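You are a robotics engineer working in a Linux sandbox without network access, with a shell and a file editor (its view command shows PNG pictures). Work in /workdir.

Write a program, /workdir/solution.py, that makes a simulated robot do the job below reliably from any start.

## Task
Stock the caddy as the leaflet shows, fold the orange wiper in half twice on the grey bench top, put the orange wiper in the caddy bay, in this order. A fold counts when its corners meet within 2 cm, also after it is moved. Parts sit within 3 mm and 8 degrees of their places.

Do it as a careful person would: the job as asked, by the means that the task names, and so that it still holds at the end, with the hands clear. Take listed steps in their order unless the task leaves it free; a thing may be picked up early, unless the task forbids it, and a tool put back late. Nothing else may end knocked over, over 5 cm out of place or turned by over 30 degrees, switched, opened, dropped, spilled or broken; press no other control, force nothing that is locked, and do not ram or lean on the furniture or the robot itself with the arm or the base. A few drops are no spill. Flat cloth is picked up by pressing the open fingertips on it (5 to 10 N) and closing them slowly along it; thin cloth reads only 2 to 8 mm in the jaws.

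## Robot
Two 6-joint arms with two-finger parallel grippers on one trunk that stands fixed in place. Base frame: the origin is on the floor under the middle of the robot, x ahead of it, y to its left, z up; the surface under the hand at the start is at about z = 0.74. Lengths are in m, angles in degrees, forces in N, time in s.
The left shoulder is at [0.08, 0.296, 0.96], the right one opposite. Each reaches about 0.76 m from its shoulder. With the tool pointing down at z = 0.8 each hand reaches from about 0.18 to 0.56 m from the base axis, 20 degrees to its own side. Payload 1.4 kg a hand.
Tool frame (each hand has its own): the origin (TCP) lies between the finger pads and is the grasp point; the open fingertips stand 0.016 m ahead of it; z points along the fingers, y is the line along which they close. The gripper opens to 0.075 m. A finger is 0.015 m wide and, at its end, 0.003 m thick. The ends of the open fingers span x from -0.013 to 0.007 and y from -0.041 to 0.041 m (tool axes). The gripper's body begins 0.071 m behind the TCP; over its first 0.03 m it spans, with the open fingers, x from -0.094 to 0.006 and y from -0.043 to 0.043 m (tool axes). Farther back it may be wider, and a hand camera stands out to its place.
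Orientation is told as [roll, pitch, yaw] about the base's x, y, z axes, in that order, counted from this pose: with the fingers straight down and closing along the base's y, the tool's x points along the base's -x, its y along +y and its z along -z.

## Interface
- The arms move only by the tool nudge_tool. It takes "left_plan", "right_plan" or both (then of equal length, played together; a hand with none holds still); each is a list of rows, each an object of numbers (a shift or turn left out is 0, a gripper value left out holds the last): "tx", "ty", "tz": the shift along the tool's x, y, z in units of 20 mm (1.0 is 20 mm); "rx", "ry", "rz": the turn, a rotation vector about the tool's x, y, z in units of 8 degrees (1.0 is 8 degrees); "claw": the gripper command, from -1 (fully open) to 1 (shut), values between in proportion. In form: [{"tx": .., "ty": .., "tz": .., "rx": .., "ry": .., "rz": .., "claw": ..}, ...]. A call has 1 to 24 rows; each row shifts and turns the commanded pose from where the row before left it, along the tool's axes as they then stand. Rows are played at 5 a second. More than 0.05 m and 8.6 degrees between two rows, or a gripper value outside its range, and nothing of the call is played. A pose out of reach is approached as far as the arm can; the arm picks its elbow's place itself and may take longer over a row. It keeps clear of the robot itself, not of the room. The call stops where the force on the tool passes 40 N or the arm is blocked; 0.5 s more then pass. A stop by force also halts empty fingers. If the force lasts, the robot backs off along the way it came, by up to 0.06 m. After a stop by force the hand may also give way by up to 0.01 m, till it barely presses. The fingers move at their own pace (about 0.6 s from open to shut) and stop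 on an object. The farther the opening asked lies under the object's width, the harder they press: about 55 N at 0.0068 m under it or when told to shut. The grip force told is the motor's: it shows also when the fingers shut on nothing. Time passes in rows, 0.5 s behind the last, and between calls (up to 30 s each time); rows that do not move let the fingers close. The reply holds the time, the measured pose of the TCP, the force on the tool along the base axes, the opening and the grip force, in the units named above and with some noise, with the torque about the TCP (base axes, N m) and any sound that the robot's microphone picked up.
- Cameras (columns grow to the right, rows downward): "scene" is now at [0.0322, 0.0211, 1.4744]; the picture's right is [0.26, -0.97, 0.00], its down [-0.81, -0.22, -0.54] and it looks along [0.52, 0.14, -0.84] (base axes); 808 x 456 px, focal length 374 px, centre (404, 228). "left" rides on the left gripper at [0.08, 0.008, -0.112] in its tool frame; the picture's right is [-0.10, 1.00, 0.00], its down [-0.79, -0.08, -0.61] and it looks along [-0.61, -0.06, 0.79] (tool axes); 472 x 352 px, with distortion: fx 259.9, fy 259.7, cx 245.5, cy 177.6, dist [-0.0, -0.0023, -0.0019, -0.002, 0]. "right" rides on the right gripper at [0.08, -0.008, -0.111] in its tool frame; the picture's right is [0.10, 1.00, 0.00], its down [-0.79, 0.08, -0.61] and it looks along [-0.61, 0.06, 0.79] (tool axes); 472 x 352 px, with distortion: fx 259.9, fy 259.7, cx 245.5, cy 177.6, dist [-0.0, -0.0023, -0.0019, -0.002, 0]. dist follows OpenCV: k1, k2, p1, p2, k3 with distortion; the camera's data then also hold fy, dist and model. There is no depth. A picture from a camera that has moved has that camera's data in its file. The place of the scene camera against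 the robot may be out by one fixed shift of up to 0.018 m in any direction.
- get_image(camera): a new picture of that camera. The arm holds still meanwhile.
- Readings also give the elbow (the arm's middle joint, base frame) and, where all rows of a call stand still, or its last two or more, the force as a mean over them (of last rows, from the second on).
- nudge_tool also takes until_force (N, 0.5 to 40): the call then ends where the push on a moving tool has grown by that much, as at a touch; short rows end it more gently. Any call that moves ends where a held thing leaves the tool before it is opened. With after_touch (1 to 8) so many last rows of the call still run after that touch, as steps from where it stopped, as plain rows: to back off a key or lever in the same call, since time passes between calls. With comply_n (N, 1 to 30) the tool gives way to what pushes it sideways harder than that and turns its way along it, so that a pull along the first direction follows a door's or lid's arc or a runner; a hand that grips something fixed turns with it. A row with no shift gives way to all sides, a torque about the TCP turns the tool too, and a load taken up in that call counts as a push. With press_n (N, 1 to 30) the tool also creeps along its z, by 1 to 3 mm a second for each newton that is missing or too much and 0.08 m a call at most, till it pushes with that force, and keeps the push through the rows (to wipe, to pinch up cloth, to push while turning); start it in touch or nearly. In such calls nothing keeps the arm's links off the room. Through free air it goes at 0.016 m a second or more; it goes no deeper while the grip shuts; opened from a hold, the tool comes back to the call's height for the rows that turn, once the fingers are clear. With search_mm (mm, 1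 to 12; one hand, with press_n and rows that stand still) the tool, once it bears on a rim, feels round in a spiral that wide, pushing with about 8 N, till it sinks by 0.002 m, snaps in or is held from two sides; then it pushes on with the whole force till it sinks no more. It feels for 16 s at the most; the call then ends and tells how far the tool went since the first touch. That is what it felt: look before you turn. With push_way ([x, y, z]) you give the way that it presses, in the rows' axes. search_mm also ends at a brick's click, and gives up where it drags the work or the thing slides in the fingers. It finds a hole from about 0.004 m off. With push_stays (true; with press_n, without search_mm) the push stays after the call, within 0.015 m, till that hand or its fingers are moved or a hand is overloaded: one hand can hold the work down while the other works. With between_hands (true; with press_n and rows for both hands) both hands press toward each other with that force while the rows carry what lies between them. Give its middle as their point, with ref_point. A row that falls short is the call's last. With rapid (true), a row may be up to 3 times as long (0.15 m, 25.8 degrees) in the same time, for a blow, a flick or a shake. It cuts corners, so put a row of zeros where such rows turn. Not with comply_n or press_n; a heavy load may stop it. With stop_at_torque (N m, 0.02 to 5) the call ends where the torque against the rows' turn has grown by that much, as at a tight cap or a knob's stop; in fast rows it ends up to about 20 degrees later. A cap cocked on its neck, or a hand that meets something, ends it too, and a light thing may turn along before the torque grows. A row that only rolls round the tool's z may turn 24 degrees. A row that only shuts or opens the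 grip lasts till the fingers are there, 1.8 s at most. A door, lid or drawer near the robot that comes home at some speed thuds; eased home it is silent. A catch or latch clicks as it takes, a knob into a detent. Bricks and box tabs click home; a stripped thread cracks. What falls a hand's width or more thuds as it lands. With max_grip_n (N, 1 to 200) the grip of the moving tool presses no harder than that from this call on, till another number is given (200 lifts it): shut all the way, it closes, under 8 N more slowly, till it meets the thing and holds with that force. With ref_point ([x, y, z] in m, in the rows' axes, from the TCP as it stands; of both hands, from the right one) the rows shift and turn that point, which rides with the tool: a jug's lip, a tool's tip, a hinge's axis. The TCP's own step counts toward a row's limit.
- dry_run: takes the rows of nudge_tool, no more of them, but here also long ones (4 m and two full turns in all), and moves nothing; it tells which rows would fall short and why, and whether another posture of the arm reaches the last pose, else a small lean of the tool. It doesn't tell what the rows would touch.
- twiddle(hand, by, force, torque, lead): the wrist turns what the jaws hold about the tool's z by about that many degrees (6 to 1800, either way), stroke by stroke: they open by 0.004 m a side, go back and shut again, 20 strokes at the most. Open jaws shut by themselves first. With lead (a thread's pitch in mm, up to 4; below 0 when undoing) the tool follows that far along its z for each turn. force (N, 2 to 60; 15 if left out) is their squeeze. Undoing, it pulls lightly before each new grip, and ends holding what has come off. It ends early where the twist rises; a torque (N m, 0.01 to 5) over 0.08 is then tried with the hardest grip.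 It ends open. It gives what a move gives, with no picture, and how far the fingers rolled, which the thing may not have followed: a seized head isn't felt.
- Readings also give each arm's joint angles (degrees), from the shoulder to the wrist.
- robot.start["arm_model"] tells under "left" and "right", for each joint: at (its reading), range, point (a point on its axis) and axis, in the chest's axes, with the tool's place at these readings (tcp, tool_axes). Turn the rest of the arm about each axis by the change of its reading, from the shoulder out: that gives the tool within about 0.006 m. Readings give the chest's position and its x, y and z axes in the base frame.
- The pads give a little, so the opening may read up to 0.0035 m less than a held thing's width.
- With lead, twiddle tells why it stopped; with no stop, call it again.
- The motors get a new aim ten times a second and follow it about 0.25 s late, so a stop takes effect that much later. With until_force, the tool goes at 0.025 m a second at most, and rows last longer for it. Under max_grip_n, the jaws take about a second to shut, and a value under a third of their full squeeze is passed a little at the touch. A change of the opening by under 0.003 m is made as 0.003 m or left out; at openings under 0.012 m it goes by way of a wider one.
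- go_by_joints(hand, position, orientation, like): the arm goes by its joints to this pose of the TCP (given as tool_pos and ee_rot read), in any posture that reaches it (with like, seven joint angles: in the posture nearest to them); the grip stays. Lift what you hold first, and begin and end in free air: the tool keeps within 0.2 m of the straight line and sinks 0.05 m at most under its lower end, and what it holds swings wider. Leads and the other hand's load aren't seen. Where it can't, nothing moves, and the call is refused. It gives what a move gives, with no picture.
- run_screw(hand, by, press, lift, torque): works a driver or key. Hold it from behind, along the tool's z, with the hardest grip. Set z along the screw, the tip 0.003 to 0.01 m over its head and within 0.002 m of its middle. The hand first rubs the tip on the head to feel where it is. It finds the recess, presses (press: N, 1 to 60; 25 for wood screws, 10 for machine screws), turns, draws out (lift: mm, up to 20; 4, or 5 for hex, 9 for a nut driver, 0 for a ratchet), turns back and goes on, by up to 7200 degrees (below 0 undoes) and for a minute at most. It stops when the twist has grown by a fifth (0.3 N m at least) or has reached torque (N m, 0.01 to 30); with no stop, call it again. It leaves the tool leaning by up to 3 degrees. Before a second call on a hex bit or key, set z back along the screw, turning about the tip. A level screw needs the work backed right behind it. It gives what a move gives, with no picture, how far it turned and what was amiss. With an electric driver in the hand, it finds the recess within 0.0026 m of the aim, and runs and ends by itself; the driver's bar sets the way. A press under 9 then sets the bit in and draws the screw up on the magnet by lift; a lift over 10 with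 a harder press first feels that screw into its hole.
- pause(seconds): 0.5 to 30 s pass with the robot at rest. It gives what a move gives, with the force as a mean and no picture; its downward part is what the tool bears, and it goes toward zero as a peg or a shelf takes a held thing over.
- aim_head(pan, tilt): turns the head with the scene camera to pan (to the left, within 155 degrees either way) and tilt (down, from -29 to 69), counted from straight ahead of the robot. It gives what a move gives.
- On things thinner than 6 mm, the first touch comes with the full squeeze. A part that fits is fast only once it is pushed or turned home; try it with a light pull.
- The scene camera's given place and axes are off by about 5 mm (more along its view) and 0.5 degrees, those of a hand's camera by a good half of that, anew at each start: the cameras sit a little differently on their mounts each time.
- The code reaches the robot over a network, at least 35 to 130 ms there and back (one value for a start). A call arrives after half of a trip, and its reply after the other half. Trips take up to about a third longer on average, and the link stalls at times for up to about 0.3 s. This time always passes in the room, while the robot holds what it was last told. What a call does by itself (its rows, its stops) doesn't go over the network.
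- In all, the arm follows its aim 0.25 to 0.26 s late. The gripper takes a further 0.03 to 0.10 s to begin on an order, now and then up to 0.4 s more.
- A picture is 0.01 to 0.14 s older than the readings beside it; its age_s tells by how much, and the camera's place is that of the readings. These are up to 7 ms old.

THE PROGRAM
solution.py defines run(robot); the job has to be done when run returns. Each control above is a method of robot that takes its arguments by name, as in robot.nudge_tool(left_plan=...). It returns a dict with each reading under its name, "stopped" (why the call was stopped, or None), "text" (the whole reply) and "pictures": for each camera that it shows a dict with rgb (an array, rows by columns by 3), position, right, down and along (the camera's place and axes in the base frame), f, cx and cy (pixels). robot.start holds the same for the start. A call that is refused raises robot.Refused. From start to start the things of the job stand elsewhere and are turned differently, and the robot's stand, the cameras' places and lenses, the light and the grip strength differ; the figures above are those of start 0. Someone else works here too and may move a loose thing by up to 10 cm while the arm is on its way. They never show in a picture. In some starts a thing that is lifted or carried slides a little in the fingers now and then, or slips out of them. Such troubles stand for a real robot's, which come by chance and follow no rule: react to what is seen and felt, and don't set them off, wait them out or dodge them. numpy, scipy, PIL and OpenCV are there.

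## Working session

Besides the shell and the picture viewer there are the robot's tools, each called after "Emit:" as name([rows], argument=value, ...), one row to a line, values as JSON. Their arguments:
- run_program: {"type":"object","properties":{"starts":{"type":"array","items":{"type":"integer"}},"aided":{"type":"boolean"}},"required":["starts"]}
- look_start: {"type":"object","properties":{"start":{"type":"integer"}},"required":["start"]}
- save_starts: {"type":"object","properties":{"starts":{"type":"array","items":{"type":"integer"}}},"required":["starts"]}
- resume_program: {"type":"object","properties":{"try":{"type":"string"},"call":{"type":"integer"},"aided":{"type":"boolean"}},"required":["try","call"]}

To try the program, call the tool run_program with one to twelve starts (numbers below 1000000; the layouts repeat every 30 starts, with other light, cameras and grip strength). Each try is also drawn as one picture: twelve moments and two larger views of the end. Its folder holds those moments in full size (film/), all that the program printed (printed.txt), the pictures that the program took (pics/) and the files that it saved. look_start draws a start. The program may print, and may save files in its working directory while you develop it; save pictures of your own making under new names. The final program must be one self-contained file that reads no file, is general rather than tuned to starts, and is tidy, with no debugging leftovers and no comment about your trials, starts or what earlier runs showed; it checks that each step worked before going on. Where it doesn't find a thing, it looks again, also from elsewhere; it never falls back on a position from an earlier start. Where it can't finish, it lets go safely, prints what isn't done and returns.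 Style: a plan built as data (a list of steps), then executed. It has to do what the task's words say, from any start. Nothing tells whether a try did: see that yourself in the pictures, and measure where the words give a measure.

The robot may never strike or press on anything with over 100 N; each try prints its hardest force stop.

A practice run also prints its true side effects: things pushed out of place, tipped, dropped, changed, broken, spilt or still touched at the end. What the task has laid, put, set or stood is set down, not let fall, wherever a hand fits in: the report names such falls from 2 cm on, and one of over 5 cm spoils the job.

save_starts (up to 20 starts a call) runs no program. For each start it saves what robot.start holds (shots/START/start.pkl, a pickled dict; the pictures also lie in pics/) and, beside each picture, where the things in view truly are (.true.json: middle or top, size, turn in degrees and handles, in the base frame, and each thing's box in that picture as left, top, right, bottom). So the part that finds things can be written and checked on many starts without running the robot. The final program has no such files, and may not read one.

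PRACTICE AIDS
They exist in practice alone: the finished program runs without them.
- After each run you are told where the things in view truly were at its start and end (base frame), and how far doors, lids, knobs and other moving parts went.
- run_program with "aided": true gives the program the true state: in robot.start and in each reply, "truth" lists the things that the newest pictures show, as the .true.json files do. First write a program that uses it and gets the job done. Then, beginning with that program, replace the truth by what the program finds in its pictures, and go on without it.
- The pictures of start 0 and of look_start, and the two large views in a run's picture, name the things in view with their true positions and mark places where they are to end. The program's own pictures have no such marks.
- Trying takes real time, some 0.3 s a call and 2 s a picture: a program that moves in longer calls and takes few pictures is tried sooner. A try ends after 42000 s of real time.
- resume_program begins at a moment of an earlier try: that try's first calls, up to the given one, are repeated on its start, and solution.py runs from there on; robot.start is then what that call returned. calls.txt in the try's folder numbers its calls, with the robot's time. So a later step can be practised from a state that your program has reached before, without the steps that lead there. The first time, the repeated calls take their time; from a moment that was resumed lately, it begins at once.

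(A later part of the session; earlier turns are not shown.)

View /workdir/view/v.png

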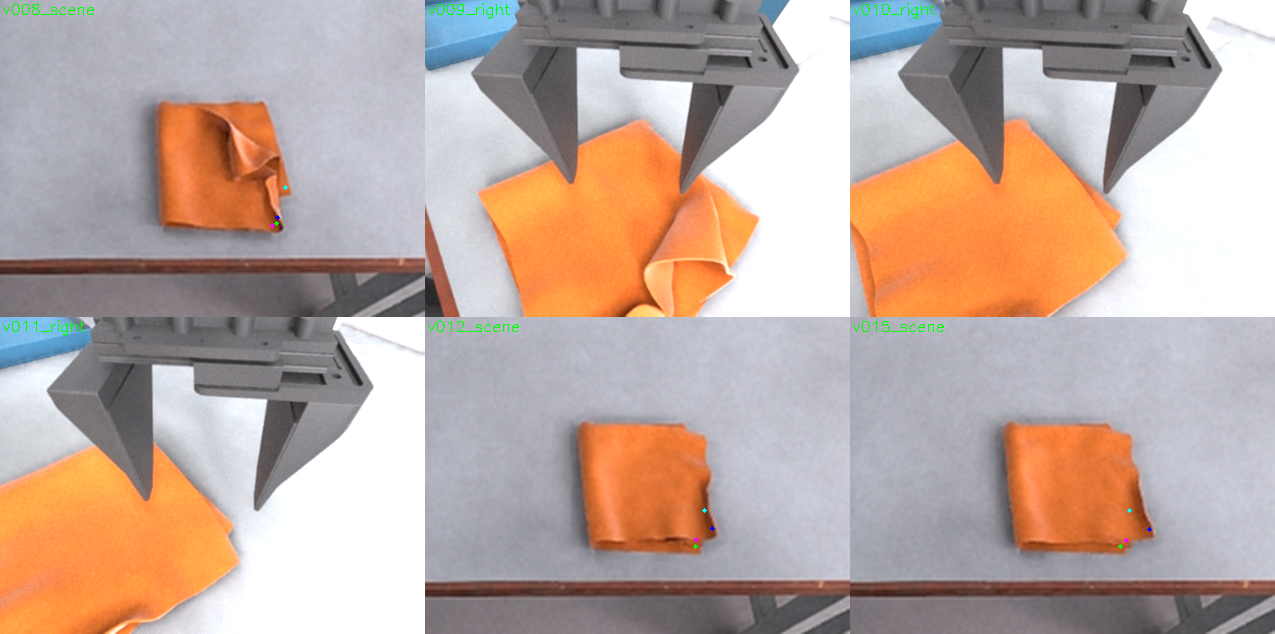

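```bash
cd /workdir/dev; cat src/50_stocking.py; grep -a "no-go" ../runs/197_start7/log.txt | cut -c1-170 | tail -40
```

```text
# ---------------------------------------------------------------- stocking the caddy

PART_GRIP = 35.0
# Where a part's axis crosses the pads, in the tool's frame: well inside, near the rear corner, near the front corner.
PAD_POINTS = np.array([(-0.003, 0, 0.004), (0.001, 0, 0.011), (-0.006, 0, 0.012)])
TOOL_Y = np.array([0.0, 1.0, 0.0])
TAKING_GAP, LEAVING_GAP, OVER, CLEAR, DETOUR = 0.012, 0.008, 0.032, 0.105, 25.0
# Where a part is aimed, beside its socket as seen, in one try after another.
FEELING_ROUND = np.array([0, 0, 2, 2, 2, 3.5, 3.5, 3.5])[:, None] / 1000 * level(np.array([0, 0, 0, 120, 240, 60, 180, 300]))


@dataclass
class Way:
    """How the hand comes to a part's place: how the part lies in the tool's frame and where the tool's y points.

    The hand comes straight down from a height, and to that height from above and behind.
    It stops short where the fingers would meet the floor.
    """

    held: Part
    across: np.ndarray = None
    height: float = OVER
    short: float = 0.0
    cost: float = np.inf

    def pose(self, place, rise=0.0):
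        return shifted(place.frame(self.across) @ np.linalg.inv(self.held.frame(TOOL_Y)), (self.short + rise) * UP)

    def clear_of(self, place):
        pose = self.pose(place)
        return shifted(pose, backing(pose[:3, :3]))


def backing(axes):
    """The shift from a part's place to above all parts, so far back that the hand's camera shows the place."""
    lean = np.degrees(np.arccos(np.clip(-axes[..., 2:, 2], -1, 1)))
    return CLEAR * UP - unit(axes[..., 2] * [1, 1, 0]) * 0.003 * np.clip(lean - 20, 0, 45)


def width_held(held):
    """The part's width where its axis passes nearest to the pads' middle."""
    height = (PAD_POINTS[0] - held.foot) @ held.axis
    return 2 * held.kind.radius_at(min(height - 0.006, held.kind.length - 0.001))


def grips_for(kind, plain=False):
    """The ways in which a part may lie in the tool's frame, and what each costs; the camera had best not look along its axis."""
    height = np.clip(kind.shoulder - 0.007, 0.037, 0.058)
    spots = [(height, PAD_POINTS[0], 0), (height, PAD_POINTS[1], 5), (height, PAD_POINTS[2], 5)]
    if kind.radii[-2] > 0.007 and kind.length > kind.shoulder:
        spots.append((kind.length - 0.002, PAD_POINTS[2], 15))
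    grips = [(Part(kind, point - height * axis, axis), cost + (angle / 40) ** 2 + 10 * max(axis @ unit(CAMERA_PLACE - point), 0) ** 40)
             for height, point, cost in spots[:1 if plain else None] for angle in range(-140, 141, 5)
             for axis in [-np.array([np.sin(np.radians(angle)), 0, np.cos(np.radians(angle))])]]
    return [held for held, _ in grips], np.array([cost for _, cost in grips])


def strain(arm, points, axes):
    """A cost that grows toward the ends of an arm's reach and has no bound beyond them."""
    spare, angle = arm.leeway(points, axes)
    costs = sum(weight * np.maximum(1 - left / wanted, 0) ** 2 for weight, left, wanted in ((8, spare, 0.04), (20, spare, 0.015), (20, angle, 10)))
    return np.where((spare > 0.003) & (angle > 1), costs, np.inf)


def ways_to(room, place, grips, play):
    """For each grip the cheapest way to a place, with the jaws open by a play."""
    kind, arm = place.kind, room.arms[PART_HAND]
    across = level(np.arange(0, 360, 6)) @ place.frame()[:3, :3].T
    poses = place.frame(across) @ np.linalg.inv([held.frame(TOOL_Y) for held in grips])[:, None]
    points, axes = poses[..., :3, 3], poses[..., :3, :3]
    sunk = room.floor(place.middle) - (points + tip_in(axes))[..., 2] + (kind.radius + 0.003) * np.abs(axes[..., 2, 1])
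    grip, spin = np.nonzero((axes[..., 2, 2] < -0.15) & (sunk < (0.012 if room.held else 0.0005)) & (strain(arm, points, axes) < np.inf))
    sunk = np.maximum(sunk[grip, spin], 0)
    points, axes, widths = points[grip, spin] + sunk[:, None] * UP, axes[grip, spin], np.array([width_held(held) for held in grips])[grip]
    near = replace(room, parts={each: part for each, part in room.parts.items() if each != kind and np.linalg.norm(part.foot - place.foot) < 0.25})
    load = place.foot + np.linspace(kind.radius, kind.length - 0.006, 4)[:, None] * place.axis

    def cost_at(shifts, loaded=True):
        gaps = np.zeros(len(points))
        for width in np.unique(widths.round(4)):
            some = widths.round(4) == width
            middles, radii = arm_balls(PART_HAND, (points + shifts)[some], axes[some], width + play)
            gaps[some] = near.clearance((middles, radii + 0.004 * (radii > 0.0075)))
        if loaded:
            gaps = np.minimum(gaps, near.distance(load + (shifts + 0 * points)[:, None]).min(1) - kind.radius)
        return 30 * np.maximum(1 - gaps / 0.007, 0) ** 2 + 30000 * np.maximum(0.001 - gaps, 0) + strain(arm, points + shifts, axes)

    back, ways = backing(axes), [Way(held) for held in grips]
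    rising = [np.maximum(cost_at((2 * OVER * UP + back) / 3), cost_at((OVER * UP + 2 * back) / 3)), 2 + np.maximum(cost_at(0.06 * UP), cost_at(0.09 * UP))]
    costs = ((solve_arm(PART_HAND, points, axes)[0][:, 5] / 70) ** 4 + 2000 * sunk + np.maximum(cost_at(0, False), cost_at(OVER * UP))
             + 0.5 * np.maximum(cost_at(back), np.min(rising, 0)))
    for k, (cost, steep) in enumerate(zip(costs, np.argmin(rising, 0))):
        if cost < min(ways[grip[k]].cost, 170 if room.held else 90):
            ways[grip[k]] = Way(grips[grip[k]], across[spin[k]], (OVER, 0.09)[steep], sunk[k], cost)
    return ways


def costs_to(room, place, grips):
    return np.array([way.cost for way in ways_to(room, place, grips, LEAVING_GAP if place.seated else TAKING_GAP)])


def spare_places(room, kind, lying):
    """Free places for a part at several distances from the arm, standing and, if asked, lying."""
    points = Chart((room.front + 0.05, room.caddy[1, 3] - 0.05), (0.6, room.wall - 0.08), 0.01).points(0.0).reshape(-1, 3)
    points[:, 2] = room.floor(points)
    free = room.distance(points + 0.015 * UP, but=kind)
    reach, places = np.linalg.norm((points - arm_root(PART_HAND))[:, :2], axis=1), []
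    for wanted in (0.3, 0.38, 0.46, 0.54):
        best = (np.minimum(free, 0.09) - np.abs(reach - wanted)).argmax()
        if free[best] > 0.035:
            places.append(Part(kind, points[best]))
        if lying and free[best] > 0.055 and wanted < 0.5:
            outward = heading_of(points[best] - arm_root(PART_HAND))
            places += [Part(kind, points[best] + kind.radius * UP - axis * kind.length / 2, axis) for axis in level(outward + np.arange(0, 360, 90))]
    return places


def plan_leg(room, kind):
    """The way to take a part, unless it is held, and where to put it: into its socket, or down for a better grip."""
    seat, part = kind.seat(room.caddy), room.parts.get(kind)
    for plain in (True, False):
        grips, own = ([room.held], 0) if room.held else grips_for(kind, plain)
        takes = [Way(room.held, cost=0.0)] if room.held else ways_to(room, part, grips, TAKING_GAP)
        costs = own + np.array([way.cost for way in takes])
        totals = costs + costs_to(room, seat, grips)
        dbg('direct', kind.name, plain, round(costs.min(), 1), round(totals.min(), 1))  #dbg
        if totals.min() < (np.inf if room.held else 45 if plain else 70):
            return takes[totals.argmin()], seat, totals.min()
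    if np.isinf(costs.min()):
        return None, None, np.inf
    lying = room.held.axis[2] > -0.5 if room.held else part.tilt > 45
    places, (every, dear) = [seat] + spare_places(room, kind, lying), grips_for(kind)
    table = np.array([costs_to(room, place, every) for place in places])
    legs, to_go = DETOUR + (table[:, None] + table + dear).min(-1), np.r_[0, [np.inf] * (len(places) - 1)]
    for _ in range(2):
        to_go = np.minimum(to_go, (legs + to_go).min(1))
    totals = costs + (np.array([costs_to(room, place, grips) for place in places]) if room.held else table) + to_go[:, None]
    place, grip = np.unravel_index(totals.argmin(), totals.shape)
    dbg('detour', kind.name, places[place].foot, places[place].axis, round(totals.min(), 1))  #dbg
    return takes[grip], places[place], totals.min()


def sight_held(view, room):
    """How the held part lies in the tool's frame, by the hand's picture; it may have slid downward in the jaws."""
    held, part = room.held, room.held.moved(view.tool)
    hidden, maps = hidden_for(view, room, part), paints_of(view)
    across, pivot = view.tool[:3, 1], (PAD_POINTS[0] - held.foot) @ held.axis
    fits = []
    for slide in (0, 0.006, 0.012, 0.018):
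        start = part.moved(pose_of(-slide * UP))

        def prior(each):
            shift = each.foot - start.foot + pivot * (each.axis - start.axis)
            return np.r_[shift / [0.0012, 0.0012, 0.003 if slide else 0.001], shift @ across / 0.001, (each.axis - start.axis) / 0.015]

        fitted, share = fit_part(view, start, hidden, prior)
        merit = share + match_part(maps, part.kind, fitted.foot[None], fitted.axis, hidden)[0] / 2 - 0.07 * bool(slide)
        if merit > CERTAIN or not slide:
            fits.append((merit, share, fitted))
    _, share, fitted = max(fits, key=lambda fit: fit[0])
    dbg_part('held', view, None, fitted, *[fit[0] for fit in fits], share, 1e3 * fitted.apart(part))  #dbg
    return fitted.moved(np.linalg.inv(view.tool)) if share > 0.5 else held


def sight_seat(view, room, search=0):
    """The held part's socket, put right across the line of sight by the rings that the hand's picture shows."""
    kind, hidden = room.held.kind, cover(view, [room.held.moved(view.tool), *room.parts.values()])
    sighting = sight_deck(view, room.caddy, 0, hidden) or search and sight_deck(view, room.caddy, search, hidden)
    mouth, off = carry(room.caddy, kind.socket), np.zeros(3)
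    if sighting and sighting.marks >= 60:
        off, sight = carry(sighting.caddy, kind.socket) - mouth, unit(mouth - view.eye)
        off -= (off @ sight) * sight
    dbg('deck', view.n, sighting and sighting.marks, np.round(1e3 * off, 1))  #dbg
    astray = np.linalg.norm(off) > 0.005 if sighting else (~hidden(carry(room.caddy, ring_samples(32)[0]))).mean() > 0.6
    if search and astray and not room.just_surveyed:
        raise Trouble("the caddy is not where it was")
    return kind.seat(shifted(room.caddy, off))


def go(rig, *poses, **options):
    """Take the parts' hand through poses."""
    stopped = rig.move({PART_HAND: poses}, **options)
    if stopped:
        raise Trouble(f"a move was cut short ({stopped})")


def set_jaws(rig, opening, **options):
    rig.shift({PART_HAND: np.zeros(3)}, jaws={PART_HAND: opening}, rest=2, **options)


def resight(rig, room, part, within):
    """A part as the hand's camera shows it now, if it shows its place."""
    view = rig.look(PART_HAND)
    seen, merit = sight_part(view, room, part, within) if shows(view, room, part) else (part, LIKELY)
    if merit < LIKELY:
        del room.parts[part.kind]
        raise Trouble(f"the {part.kind.name} is not where it should be")
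    return seen


def pick_up(rig, room, part, way):
    """Come down on a part, sighted on the way, take it and lift it clear."""
    arm, kind, width = rig.arms[PART_HAND], part.kind, width_held(way.held)
    travel(rig, room, {PART_HAND: way.clear_of(part)}, BENCH_Z + 0.14, jaws={PART_HAND: width + TAKING_GAP}, rest=1)
    part = resight(rig, room, part, 0.008)
    go(rig, way.pose(part, way.height), way.pose(part, OVER), step=0.025, rest=1)
    part = resight(rig, room, part, 0.005)
    go(rig, way.pose(part, OVER - 0.008), way.pose(part), step=0.012)
    rig.settle({PART_HAND: way.pose(part)}, within=0.003, tries=1)
    held, room.last_hold = part.moved(np.linalg.inv(arm.pose)), part.foot
    set_jaws(rig, SHUT, max_grip_n=PART_GRIP)
    dbg('grip', kind.name, round(width, 4), arm.opening, np.round(1e3 * (held.foot - way.held.foot), 1))  #dbg
    del room.parts[kind]
    if not -0.0045 < arm.opening - width < 0.002:
        set_jaws(rig, width + TAKING_GAP)
        raise Trouble(f"the fingers missed the {kind.name}")
    room.held = Part(kind, held.foot * [1, 0, 1], unit(held.axis * [1, 0, 1]))
    go(rig, way.pose(part, OVER), way.pose(part, way.height), way.clear_of(part), step=0.03)


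def way_with_held(room, place):
    way = ways_to(room, place, [room.held], LEAVING_GAP if place.seated else TAKING_GAP)[0]
    if way.across is None:
        raise Trouble(f"the {place.kind.name} cannot be put down as it is held")
    return way


def sink(rig, room, way, seat, slack):
    """Lower the held part from over its socket into it, to within a slack; where it meets the deck, lift it again and tell so."""
    def rise():
        return room.held.moved(rig.arms[PART_HAND].pose).foot[2] - seat.foot[2]

    go(rig, way.pose(seat, OVER - 0.002), way.pose(seat, OVER - 0.005), step=0.004)
    go(rig, way.pose(seat, OVER - 0.007), way.pose(seat, OVER - 0.009), step=0.004, touching=rise() < 0.023)
    dbg_sink('over', rig, room, seat)  #dbg
    go(rig, way.pose(seat, 0.009), step=0.004, touching=True)
    dbg_sink('in', rig, room, seat)  #dbg
    if rise() < 0.015:
        go(rig, way.pose(seat, -0.004), step=0.006, touching=True)
        dbg_sink('down', rig, room, seat)  #dbg
    if rise() < -0.002:
        go(rig, way.pose(seat, -0.009), step=0.006, touching=True)
    if rise() < slack:
        return True
    go(rig, way.pose(seat, OVER + 0.012), way.pose(seat, OVER), step=0.012, rest=1)
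    return False


def put_down(rig, room, place):
    """Lower the held part to a place, sighting it and its socket on the way; let go and see that it is there.

    A part that has slid, or was hard to get in, is looked at from a second side too.
    """
    kind, taken = place.kind, room.held
    travel(rig, room, {PART_HAND: way_with_held(room, place).clear_of(place)}, BENCH_Z + 0.14, rest=1)
    view = rig.look(PART_HAND)
    room.held, room.last_hold = sight_held(view, room), place.foot
    place = sight_seat(view, room, search=30) if place.seated else place
    way = way_with_held(room, place)
    go(rig, way.pose(place, way.height), way.pose(place, OVER), step=0.02, rest=1)
    for count, aside in enumerate(FEELING_ROUND):
        view = rig.look(PART_HAND)
        way.held = room.held = sight_held(view, room)
        if not place.seated:
            go(rig, way.pose(place, 0.008), step=0.008)
            go(rig, way.pose(place, -0.002), step=0.004, touching=True)
            break
        place = sight_seat(view, room)
        if sink(rig, room, way, replace(place, foot=place.foot + aside), min(0.007 + 0.001 * count, 0.009)):
            break
    else:
        go(rig, way.pose(place, way.height), way.clear_of(place), step=0.03)
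        set_aside(rig, room)
        raise Trouble(f"the {kind.name} does not go into its socket")
    set_jaws(rig, width_held(room.held) + (LEAVING_GAP if place.seated else TAKING_GAP), touching=True)
    room.held, room.parts[kind], room.just_surveyed = None, replace(place, sure=True), False
    rig.move({PART_HAND: [way.pose(place, rise) for rise in (0.005, 0.012, 0.02, OVER)]}, touching=True)
    go(rig, way.pose(place, way.height), way.clear_of(place), step=0.03, rest=1)
    seen = resight(rig, room, room.parts[kind], 0.003 if place.seated else 0.012)
    if not place.seated:
        room.parts[kind] = seen
    elif count > 1 or way.held.apart(taken) > 0.006:
        room.parts[kind].sure = False
        inspect_parts(rig, room, [carry(rig.arms[PART_HAND].pose, CAMERA_PLACE)])


def set_aside(rig, room):
    """Put the held part down in the free place that the hand gets to best."""
    places = spare_places(room, room.held.kind, lying=True)
    put_down(rig, room, min(places, key=lambda place: costs_to(room, place, [room.held])[0]))


def stock(kind, rig, room):
    """Bring a part into its socket, by way of other places where one grip does not do."""
    if room.held and room.held.kind != kind:
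        set_aside(rig, room)
    for _ in range(4):
        if is_seated(kind, rig, room):
            return
        if kind not in room.parts and not room.held:
            raise Trouble(f"the {kind.name} is not found")
        way, place, cost = plan_leg(room, kind)
        if np.isinf(cost):
            raise Trouble(f"the hand finds no way with the {kind.name}")
        if not room.held:
            pick_up(rig, room, room.parts[kind], way)
        put_down(rig, room, place)


def is_seated(kind, rig, room):
    return kind in room.parts and room.parts[kind].seated


def is_stocked(rig, room):
    return all(is_seated(kind, rig, room) for kind in KINDS)


def regain_parts(rig, room):
    """After trouble: feel whether a part is still held, rise straight up and find everything anew."""
    arm, room.troubled = rig.arms[PART_HAND], True
    if room.held:
        set_jaws(rig, SHUT, max_grip_n=PART_GRIP)
        if arm.opening < 0.007:
            room.held, room.last_hold = None, at_height(arm.point, BENCH_Z)
    if arm.point[2] < BENCH_Z + 0.12:
        rig.move({PART_HAND: [shifted(arm.pose, 0.04 * UP), shifted(arm.pose, backing(arm.pose[:3, :3]))]}, step=0.02)
    survey_room(rig, room)


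def free_hands(rig, room):
    """Put down what is still held, take the hands out of the way and lift the limit on the grip."""
    if room.held:
        set_aside(rig, room)
    park(rig, room)
    set_jaws(rig, FULL_OPENING, max_grip_n=200)


[517s c274 t412.0] held 78 no-go gauge [1.12 0.93 0.99 0.92 0.7  0.47] err [ 2.1 -1.1 19.5] tilt 1.0 178
[520s c276 t414.7] over no-go  est [-1.1  0.8 21.9] true [-3.7  2.1  2.5] tilt 179 F [-0.8 -0.2  0.3] lean 55
[522s c277 t416.1] in no-go  est [ 4.7  1.4 18.5] true [0.5 2.2 0.5] tilt 177 F [-1.6  0.6  3.3] lean 56
[525s c279 t417.7] held 79 no-go gauge [1.02 0.86 0.62 0.83] err [ 3.7 -1.1 18.6] tilt 0.5 177
[530s c281 t420.2] over no-go  est [ 0.6 -0.8 23.1] true [-3.4  1.1  4.5] tilt 176 F [0.4 0.  0.6] lean 55
[532s c282 t421.6] in no-go  est [ 4.6  0.2 18.1] true [0.7 1.2 0.5] tilt 177 F [-1.3 -1.2  3.4] lean 56
[535s c284 t423.2] held 80 no-go gauge [1.03 0.94 0.64 0.61] err [ 4.7 -2.1 17.6] tilt 0.4 176
[539s c286 t425.8] over no-go  est [-0.6  0.6 22.5] true [-3.7  2.1  4.5] tilt 176 F [-1.4 -0.9  0.4] lean 55
[541s c287 t427.2] in no-go  est [ 5.  -0.1 17.7] true [1.7 1.5 0.5] tilt 176 F [-1.8  0.   4. ] lean 56
[545s c289 t428.8] held 81 no-go gauge [1.08 0.68 0.28] err [ 5.3 -1.6 18.2] tilt 0.5 176
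[549s c291 t431.3] over no-go  est [ 2.1  0.7 25.4] true [-3.9  3.1  7.5] tilt 176 F [1.2 0.6 0.9] lean 55
[552s c292 t432.9] in no-go  est [ 4.1  1.1 17.3] true [-3.   3.4  0.5] tilt 175 F [-2.6  0.4  5.7] lean 56
[555s c294 t434.5] held 82 no-go gauge [1.08 0.86 0.68 0.48] err [ 5.6 -2.6 17.1] tilt 0.2 173
[559s c296 t437.2] over no-go  est [ 4.1  0.9 27.1] true [-2.2  0.5  9.5] tilt 174 F [1.5 1.9 0.4] lean 56
[563s c297 t438.8] in no-go  est [ 4.8 -0.  17.1] true [-2.2  0.5  0.5] tilt 174 F [-1.4  0.1  3.9] lean 56
[566s c299 t440.4] held 83 no-go gauge [1.05 0.64 0.59] err [ 5.7 -2.3 17.6] tilt 0.7 174
[571s c301 t443.0] over no-go  est [ 1.7 -0.8 24.5] true [-3.   3.3  7.5] tilt 174 F [ 2.3 -0.5  0.1] lean 55
[573s c302 t444.4] in no-go  est [ 2.9 -1.2 17.1] true [-2.   3.6  0.5] tilt 173 F [-2.6 -0.2  4.6] lean 56
[576s c304 t446.1] held 84 no-go gauge [1.02 0.62 0.29] err [ 5.6 -2.4 17.7] tilt 0.1 173
[581s c306 t448.8] over no-go  est [ 6.   2.3 27.6] true [-2.9  3.4 10.5] tilt 175 F [2.7 1.7 0.3] lean 56
[583s c307 t450.4] in no-go  est [ 4.4  1.2 17. ] true [-3.9  3.1  0.5] tilt 176 F [-1.5  0.6  4.3] lean 56
[587s c309 t452.1] held 85 no-go gauge [1.09 0.93 0.88 0.88 0.67 0.86] err [ 2.  -3.1 18.3] tilt 0.6 178
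[591s c311 t454.7] over no-go  est [-4.9 -0.4 17.9] true [-5.1 -0.4  0.5] tilt 179 F [0.  0.6 2.2] lean 53
[593s c312 t456.1] in no-go  est [ 3.3  0.1 17.2] true [-1.  -0.3  0.5] tilt 174 F [-1.3  1.2  5.5] lean 56
[604s c316 t463.4] held 86 no-go gauge [1.11 0.7  1.33] err [ 3.4  0.9 19.6] tilt 1.7 176
[608s c318 t466.0] held 87 no-go gauge [1.13 0.71 0.66] err [ 3.4  0.2 19.4] tilt 0.8 174
[617s c324 t473.9] sight 88 no-go gauge [0.59 0.56] err [4.  1.6 0.2] tilt 0.0 180
[617s c324 t473.9] TROUBLE no-go_gauge the no-go gauge does not go into its socket
[624s c328 t481.6] RESULT no-go_gauge False
[625s c328 t481.6] direct no-go gauge True 0.5 6.6
[629s c330 t486.4] sight 91 no-go gauge [0.96 0.68] err [ 4.5  0.5 -0.8] tilt 0.1 180
[631s c332 t488.1] sight 92 no-go gauge [0.79 0.57] err [ 4.   0.6 -0.3] tilt 0.0 180
[634s c334 t491.4] grip no-go gauge 0.016 0.0147 [-1.7 -1.2 -1.2]
[642s c337 t496.9] held 93 no-go gauge [0.75 0.52 0.86] err [4.1 0.  1. ] tilt 0.7 180
[645s c339 t499.0] held 94 no-go gauge [0.68 0.45 1.23] err [ 3.1 -1.   0.9] tilt 0.9 179
[648s c341 t501.5] over no-go  est [-1.1  0.1 22. ] true [-4.8 -1.3 21.5] tilt 180 F [ 0.3 -0.6  1. ] lean 25
[650s c342 t502.9] in no-go  est [-0.9  0.2  7.6] true [-4.8 -1.3  7.5] tilt 180 F [-0.3  0.1  0.3] lean 25
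[652s c343 t504.2] down no-go  est [-0.7  0.   0.3] true [-3.9 -1.   0.5] tilt 180 F [-0.3  0.6  3.7] lean 25
[658s c347 t508.4] sight 95 no-go gauge [0.79 0.62] err [ 4.3 -1.7  0.6] tilt 1.1 180
[658s c347 t508.4] RESULT no-go_gauge True
```

```bash
cd /workdir/dev; grep -a "no-go\|TROUBLE" ../runs/197_start7/log.txt | cut -c1-190 | head -32; cat src/35_parts.py; sed -n 1,148p src/25_things.py
```

```text
[9s c4 t4.6] find 1 False no-go gauge [0.374 0.46  0.74 ] 0.92
[15s c6 t10.1] sight 2 no-go gauge [0.93 0.95] err [ 0.1  1.  -0.9] tilt 0.1 0
[347s c191 t263.0] direct no-go gauge True 0.0 3.1
[351s c193 t267.5] sight 51 no-go gauge [0.82 0.83] err [-0.4 -0.  -0.7] tilt 0.1 0
[353s c195 t269.6] sight 52 no-go gauge [0.88 0.83] err [-0.2  0.  -0.8] tilt 0.1 0
[356s c197 t272.8] grip no-go gauge 0.016 0.0149 [-1.  -1.4 -1. ]
[369s c201 t281.4] held 53 no-go gauge [0.93 0.6  2.7 ] err [-0.3 -0.6 -1.7] tilt 0.6 1
[372s c202 t283.6] TROUBLE no-go_gauge a move was cut short (out of reach)
[382s c205 t291.0] TROUBLE no-go_gauge a move was cut short (stopped in row 8 (left hand): the held thing left the tool; the commanded pose is now the measured one)
[382s c205 t291.0] RESULT no-go_gauge False
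[382s c205 t291.0] direct no-go gauge True 0.0 6.9
[387s c207 t296.0] held 54 no-go gauge [0.11 0.15 0.71] err [ 124.7 -186.1  132.7] tilt 0.3 90
[389s c209 t298.1] held 55 no-go gauge [0.2  0.2  0.09] err [ 125.  -188.9   60.8] tilt 0.2 90
[391s c211 t300.4] over no-go  est [-1.   1.4 19.6] true [149.7 170.1 -28.5] tilt 90 F [-0.1 -0.8 -0.2] lean 1
[392s c212 t301.6] in no-go  est [-0.2  0.1  9.4] true [150.2 169.6 -28.5] tilt 90 F [0.4 0.  0.1] lean 1
[393s c213 t302.8] down no-go  est [ 0.  -0.1 -2.2] true [150.1 169.7 -28.5] tilt 90 F [ 0.1 -0.6  0.6] lean 1
[398s c218 t307.8] sight 56 no-go gauge [0.11 0.42] err [ 125.9 -188.5   28.6] tilt 2.6 90
[398s c218 t307.8] TROUBLE no-go_gauge the no-go gauge is not where it should be
[414s c226 t324.1] sight 60 no-go gauge [0.17 0.52] err [ 125.8 -188.4   28.5] tilt 3.1 90
[420s c230 t331.0] sight 62 no-go gauge [0.21 0.38] err [ 124.7 -188.6   28.3] tilt 1.6 90
[423s c232 t333.8] sight 63 no-go gauge [0.23 0.4 ] err [ 125.6 -188.5   28.5] tilt 0.7 90
[430s c235 t342.1] sight 64 no-go gauge [0.07 0.4 ] err [ 125.1 -186.1   27.5] tilt 5.9 90
[430s c235 t342.1] find 57 False no-go gauge [0.388 0.368 0.74 ] 0.75
[434s c237 t346.4] sight 65 no-go gauge [0.42 0.27] err [-4.  -3.3 24.6] tilt 0.0 90
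[439s c239 t350.4] sight 66 no-go gauge [0.41 0.15] err [ 9.2 22.6 24.7] tilt 0.0 90
[442s c241 t353.5] sight 67 no-go gauge [0.74 0.18] err [-2.7 10.5 24.5] tilt 0.0 90
[443s c241 t353.5] find 57 True no-go gauge [0.3865 0.343  0.748 ] 0.91
[446s c243 t357.1] sight 68 no-go gauge [0.89 0.82] err [ 7.6 18.1 -4.4] tilt 97.2 90
[449s c245 t360.0] sight 69 no-go gauge [0.87 0.65] err [ 4.7 18.9 -1.2] tilt 91.6 90
[449s c245 t360.0] RESULT no-go_gauge False
[449s c245 t360.0] direct no-go gauge True inf inf
[451s c245 t360.0] direct no-go gauge False 31.1 inf
# ---------------------------------------------------------------- finding parts


def brightness(rgb):
    return np.log(np.asarray(rgb, np.float32) + 20).mean(-1, keepdims=True)


class PaintMaps:
    """For each paint, how much each pixel of a view looks like it: 1 at best, 0 like the bench."""

    def __init__(self, view):
        self.view, self.maps = view, {}
        rgb = view.smooth * np.float32(128 / bench_colour(view))
        shrink = 4 if view.tool is None else 12
        light = brightness(rgb)
        plain = (np.linalg.norm(tint(rgb), axis=-1) < 0.15) & (np.abs(light[..., 0] - np.log(148)) < 0.55)
        small = cv2.resize(np.where(plain, light[..., 0], np.float32(np.log(148))), None, fx=1 / shrink,
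                           fy=1 / shrink, interpolation=cv2.INTER_AREA)
        around = cv2.resize(ndimage.median_filter(small, 9), rgb.shape[1::-1])
        self.features = np.concatenate([tint(rgb), light - around[..., None]], -1)

    def __getitem__(self, paint):
        if paint not in self.maps:
            hue = tint(PAINTS[paint])
            scale = np.float32([1, 1, 1, 0.3 if np.linalg.norm(hue) > 0.12 else 0.8])
            want = np.r_[hue, brightness(PAINTS[paint]) - np.log(148)].astype(np.float32) * scale
            seen = self.features * scale
            share = seen @ want / (want @ want)
            stray = ((seen**2).sum(-1) - share**2 * (want @ want)) / (want @ want + 0.1)
            short = np.maximum(1 - share, 0) if paint in ("white", "black") else 1 - share
            self.maps[paint] = np.clip(1 - short**2 - 8 * stray, -0.3, 1).astype(np.float32)
        return self.maps[paint]


paints_of = lru_cache(1)(PaintMaps)


def across_view(feet, axes, eye, height):
    """At parts' axes: the directions toward the eye and to the side, and how steeply it looks down."""
    sight = unit(eye - feet - axes * height)
    steep = (sight * axes).sum(-1, keepdims=True)
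    toward = unit(sight - steep * axes)
    return toward, np.cross(axes, toward), steep[..., 0]


def match_part(maps, kind, feet, axis, hidden):
    """How well the kind's paints fit a view with its foot at each of these places: about 1 at best."""
    view = maps.view
    toward, side, steep = across_view(feet, axis, view.eye, kind.length / 2)

    def values(paint, spots):
        height, radius, angle = np.array(spots).T[..., None]
        points = feet[:, None] + axis * height + radius * (np.cos(angle) * toward[:, None] + np.sin(angle) * side[:, None])
        seen = ~hidden(points)
        return view.sample(view.project(points), maps[paint]) * seen, seen

    total, area = np.zeros((2, len(feet)))
    for (low, inner, _), (high, outer, paint) in zip(kind.shape, kind.shape[1:]):
        count = 1 + int((high - low) / 9)
        spots = [((low + s * (high - low)) / 1000, (inner + s * (outer - inner)) / 1000, angle)
                 for s in (np.arange(count) + 0.5) / count if not kind.label[0] < low + s * (high - low) < kind.label[1]
                 for angle in ((-0.6, 0, 0.6) if outer else (0, 1.6, 3.1, 4.7))]
        if paint and spots:
            facing = (inner + outer) * (high - low) * np.sqrt(1 - steep**2) + np.pi / 2 * (inner**2 - outer**2) * steep
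            facing = np.maximum(facing, 0) * (1 if paint == kind.paint else 2)
            fits, seen = values(paint, spots)
            total += facing * fits.mean(1)
            area += facing * (0.25 + 0.75 * seen.mean(1))
    blur = 2.5 * np.linalg.norm(view.eye - feet.mean(0)) / view.focal[0]
    beside = [(share * kind.heights[2], kind.radius + 0.002 + blur, angle)
              for share in (0.3, 0.6, 0.9) for angle in (-np.pi / 2, np.pi / 2)]
    return total / np.maximum(area, 1e-6) - 0.8 * np.maximum(values(kind.paint, beside)[0], 0).mean(1)


def best_match(maps, part, shifts, axes, hidden, pivot=0.0):
    """The best fitting of a part's places after shifts, with other axes about a height; and its score."""
    pivots = part.foot + pivot * part.axis + shifts
    scores = np.array([match_part(maps, part.kind, pivots - pivot * axis, axis, hidden) for axis in axes])
    turn, shift = np.unravel_index(scores.argmax(), scores.shape)
    return replace(part, foot=pivots[shift] - pivot * axes[turn], axis=axes[turn]), scores.max()


def part_outline(part, view):
    """Points on a part's outline in a view, and the outward normals in the picture."""
    kind = part.kind
    toward, side, _ = across_view(part.foot, part.axis, view.eye, kind.length / 2)
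    heights = np.concatenate([np.arange(low + 0.001, high - 0.0005, 0.002) for low, high, change in
                              zip(kind.heights, kind.heights[1:], np.diff(kind.radii)) if abs(change) < 0.002])
    heights, signs = np.tile(heights, 2)[:, None], np.repeat([-1, 1], len(heights))[:, None]
    radii = kind.radius_at(heights)
    outward = unit(signs * side + toward * radii / np.linalg.norm(np.cross(view.eye - part.foot, part.axis)))
    points = part.foot + heights * part.axis + radii * outward
    pixels, normals = image_normals(view, points, part.axis)
    normals *= np.sign(((view.project(points + 1e-3 * outward) - pixels) * normals).sum(1, keepdims=True))
    up = unit(view.project(part.middle) - view.project(part.foot))
    turns = np.radians(np.linspace(-60, 60, 13))[:, None]
    for rims, sign in ((slice(0, 2), -1), (slice(-3, -1), 1)):
        rim = rings_of(part, 72)[rims].reshape(-1, 3)
        ways = sign * (np.cos(turns) * up + np.sin(turns) * [up[1], -up[0]])
        points, normals = np.r_[points, rim[(view.project(rim) @ ways.T).argmax(0)]], np.r_[normals, ways]
    return points, normals


def rings_of(part, count):
    """Points round each of the part's rims."""
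    around = level(np.arange(count) * 360 / count)
    return carry(part.frame(), part.kind.heights[:, None, None] * UP + part.kind.radii[:, None, None] * around)


def edge_marks(view, pixels, normals, reach):
    """The sharpest change of colour along each normal, and whether there is one."""
    steps = np.arange(-reach, reach + 0.1, 0.5)
    inner, outer = (view.sample(pixels[:, None] + (steps + aside)[:, None] * normals[:, None], view.smooth)
                    for aside in (-0.8, 0.8))
    change = inner - outer
    change -= 0.5 * change.mean(-1, keepdims=True)
    offsets, strength, found = peaks(np.linalg.norm(change, axis=-1), steps)
    return pixels + offsets[:, None] * normals, found & (strength > 4)


def fit_part(view, part, hidden, prior):
    """Fit a part's outline to a view; returns the part and the share of its free outline that was seen.

    prior(part) gives the misses, in standard deviations, of what else is known.
    """
    for reach in (4, 3, 2, 1.5):
        frame, (points, normals) = part.frame(), part_outline(part, view)
        seen, found = edge_marks(view, view.project(points), normals, reach)
        free = ~hidden(points)
        points, seen, normals = (each[found & free] for each in (carry(np.linalg.inv(frame), points), seen, normals))

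        def placed(five):
            pose = frame @ small_motion(np.r_[five[:3] / 1000, np.radians(five[3:]), 0])
            return replace(part, foot=pose[:3, 3], axis=pose[:3, 2]), ((view.project(carry(pose, points)) - seen) * normals).sum(1)

        def misses(five):
            moved, edges = placed(five)
            return np.r_[np.sign(edges) * reach / 3 * np.sqrt(np.log1p((edges * 3 / reach) ** 2)), prior(moved)]

        part, edges = placed(least_squares(misses, np.zeros(5), max_nfev=10).x)
    return part, (np.abs(edges) < 1.0).sum() / max(free.sum(), min(len(free) / 2, 40))


def cover(view, parts=(), grow=2, arms=True):
    """A test for points that lie outside a view, or in it where the robot or these parts show."""
    mask = np.zeros(view.rgb.shape[:2], np.uint8)
    solids = [np.r_[low, high] for rings in (rings_of(part, 18) for part in parts) for low, high in zip(rings, rings[1:])]
    if view.tool is not None:
        solids += [carry(view.tool, [(x, side * (view.opening / 2 + out), z) for z, far_x, thick in FINGER_SHAPE
                                     for x in (0.007, far_x) for out in (0, thick)]) for side in (-1, 1)]
        solids.append(carry(view.tool, list(product((-0.094, 0.008), (-0.06, 0.06), (-0.062, -0.1)))))
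    else:
        solids.append(np.array(list(product(*zip(np.maximum(TRUNK[0], (0, -1, 0)), np.add(TRUNK[1], 0.005))))))
    for middles, radii in view.arms_in_view if arms else ():
        solids += list(middles[:, None] + (1.3 * radii[:, None, None] + 0.005) * level(np.arange(0, 360, 30)) @ view.pose[:3, :3].T)
    for solid in solids:
        if ((solid - view.eye) @ view.pose[:3, 2] > 0.01).all():
            cv2.fillConvexPoly(mask, cv2.convexHull(np.round(view.project(solid)).astype(np.int32)), 1)
    mask = cv2.dilate(mask, np.ones((2 * grow + 1,) * 2, np.uint8))

    def hidden(points):
        pixels = view.project(points)
        return (view.sample(pixels, mask) > 0) | ~view.inside(pixels)

    return hidden


# ---------------------------------------------------------------- the caddy and its parts

CADDY_HALF = np.array([0.15, 0.10])
BAY_Z, DECK_Z, RIM_Z = BENCH_Z + 0.004, BENCH_Z + 0.023, BENCH_Z + 0.024
BAY_MIDDLE, BAY_HALF = np.array([-0.05, 0.0, 0.0]), 0.096

# How the parts' paints look beside a bench top of (128, 128, 128).
PAINTS = {
    "orange": (160, 94, 36), "blue": (50, 77, 132), "yellow": (175, 138, 33), "white": (200, 190, 181),
    "pink": (145, 90, 106), "brown": (106, 72, 47), "green": (24, 78, 38), "black": (44, 44, 44),
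    "red": (118, 25, 21), "purple": (80, 52, 107), "gold": (140, 110, 46), "beige": (155, 143, 122),
    "lens": (143, 160, 164),
}


@dataclass(frozen=True)
class Kind:
    """A part as the leaflet shows it: the step it goes in at, its socket and its shape.

    The shape lists height, radius (both in mm) and the paint of the band that ends there,
    from the foot up; the body's straight side is its first band after the foot's taper.
    """

    name: str
    step: int
    row: int
    column: int
    ring: float
    shape: tuple
    label: tuple = (0, 0)

    @property
    def socket(self):
        """The socket's mouth in the caddy's frame."""
        return np.array([(0.121, 0.072)[self.row], 0.037 * (2 - self.column), DECK_Z])

    @cached_property
    def heights(self):
        return np.array([band[0] for band in self.shape]) / 1000

    @cached_property
    def radii(self):
        return np.array([band[1] for band in self.shape]) / 1000

    @property
    def paint(self):
        return self.shape[2][2]

    @property
    def radius(self):
        return self.radii[2]

    @property
    def length(self):
        return self.heights[-1]

    @property
    def shoulder(self):
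        return self.heights[self.radii >= self.radius].max()

    def seat(self, caddy):
        return Part(self, at_height(carry(caddy, self.socket), BAY_Z), seated=True)

    def radius_at(self, heights):
        return np.interp(heights, self.heights, self.radii)


def body(paint, radius, height):
    return (0, radius - 1.5, None), (1.5, radius, paint), (height, radius, paint)


def brush(handle, bristles):
    return body(handle, 10, 49) + ((55, 7, handle), (62, 6.8, None), (80, 8.5, bristles), (82, 6.5, bristles),
                                   (82, 0, bristles))


def gauge(paint):
    return body(paint, 8, 45) + ((48, 5, paint), (48, 2.8, paint), (65, 2.8, None), (65, 0, None))


KINDS = [
    Kind("oil bottle", 2, 0, 0, 0.0168, body("orange", 15, 54) + (
        (62, 8.3, "orange"), (69, 8.3, "red"), (73, 2.8, "red"), (88, 1.2, "red"), (88, 0, "red")), (22, 43)),
    Kind("spirit bottle", 2, 0, 1, 0.0158, body("blue", 14, 56) + (
        (63, 8, "blue"), (75, 8, "white"), (75, 0, "white")), (22, 43)),
    Kind("grease pot", 2, 0, 2, 0.0158, body("yellow", 14, 40) + (
        (40, 14.5, "yellow"), (49, 14.5, "yellow"), (49, 0, "yellow")), (19, 37)),
    Kind("polish bottle", 3, 0, 3, 0.0147, body("white", 13, 51) + (
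        (57, 8, "white"), (69, 8, "black"), (69, 0, "black")), (22, 42)),
    Kind("swab tube", 3, 0, 4, 0.0127, body("pink", 11, 71) + (
        (71, 11.5, "pink"), (80, 11.5, "white"), (80, 0, "white")), (28, 50)),
    Kind("brass brush", 4, 1, 0, 0.0117, brush("brown", "gold")),
    Kind("go gauge", 4, 1, 1, 0.0097, gauge("green")),
    Kind("loupe", 4, 1, 2, 0.0137, body("black", 12, 40) + ((42, 11, "black"), (42, 0, "lens"))),
    Kind("no-go gauge", 5, 1, 3, 0.0097, gauge("red")),
    Kind("bristle brush", 5, 1, 4, 0.0118, brush("purple", "beige")),
]


@dataclass
class Part:
    """Where a part is: the middle of its foot and the unit vector toward its top; sure if seen from close by."""

    kind: Kind
    foot: np.ndarray
    axis: np.ndarray = field(default_factory=UP.copy)
    seated: bool = False
    sure: bool = False

    @property
    def middle(self):
        return self.foot + self.axis * self.kind.length / 2

    @property
    def tilt(self):
        return np.degrees(np.arccos(np.clip(self.axis[2], -1, 1)))

    def moved(self, motion):
        return replace(self, foot=carry(motion, self.foot), axis=motion[:3, :3] @ self.axis)

    def frame(self, across=(0.5, 0.5, 0.7)):
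        """A pose at the foot with z toward the top and y toward across; one for each row of across."""
        x = unit(np.cross(across, self.axis))
        frame = np.tile(pose_of(self.foot), x.shape[:-1] + (1, 1))
        frame[..., :3, :3] = np.stack(np.broadcast_arrays(x, np.cross(self.axis, x), self.axis), -1)
        return frame

    def apart(self, other):
        """The most that a point of the part's axis lies from the same point of another place."""
        return max(np.linalg.norm(self.foot - other.foot + height * (self.axis - other.axis)) for height in (0, self.kind.length))

    def distance(self, points):
        """How far points lie outside the part."""
        offsets = points - self.foot
        along = offsets @ self.axis
        aside = np.sqrt(np.maximum((offsets**2).sum(-1) - along**2, 0))
        kind = self.kind
        stages = (kind.radii.max(), min(kind.shoulder + 0.004, kind.length)), (kind.radii[3:].max(), kind.length)
        gaps = [(aside - radius, np.maximum(along - top, -along)) for radius, top in stages]
        return np.min([np.minimum(np.maximum(a, b), 0) + np.hypot(np.maximum(a, 0), np.maximum(b, 0))
                       for a, b in gaps], 0)


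def caddy_pose(x, y, heading):
    """The caddy's frame: on the floor under its middle, x toward the deck."""
    return pose_of([x, y, 0], Rotation.from_euler("z", heading, degrees=True).as_matrix())
```

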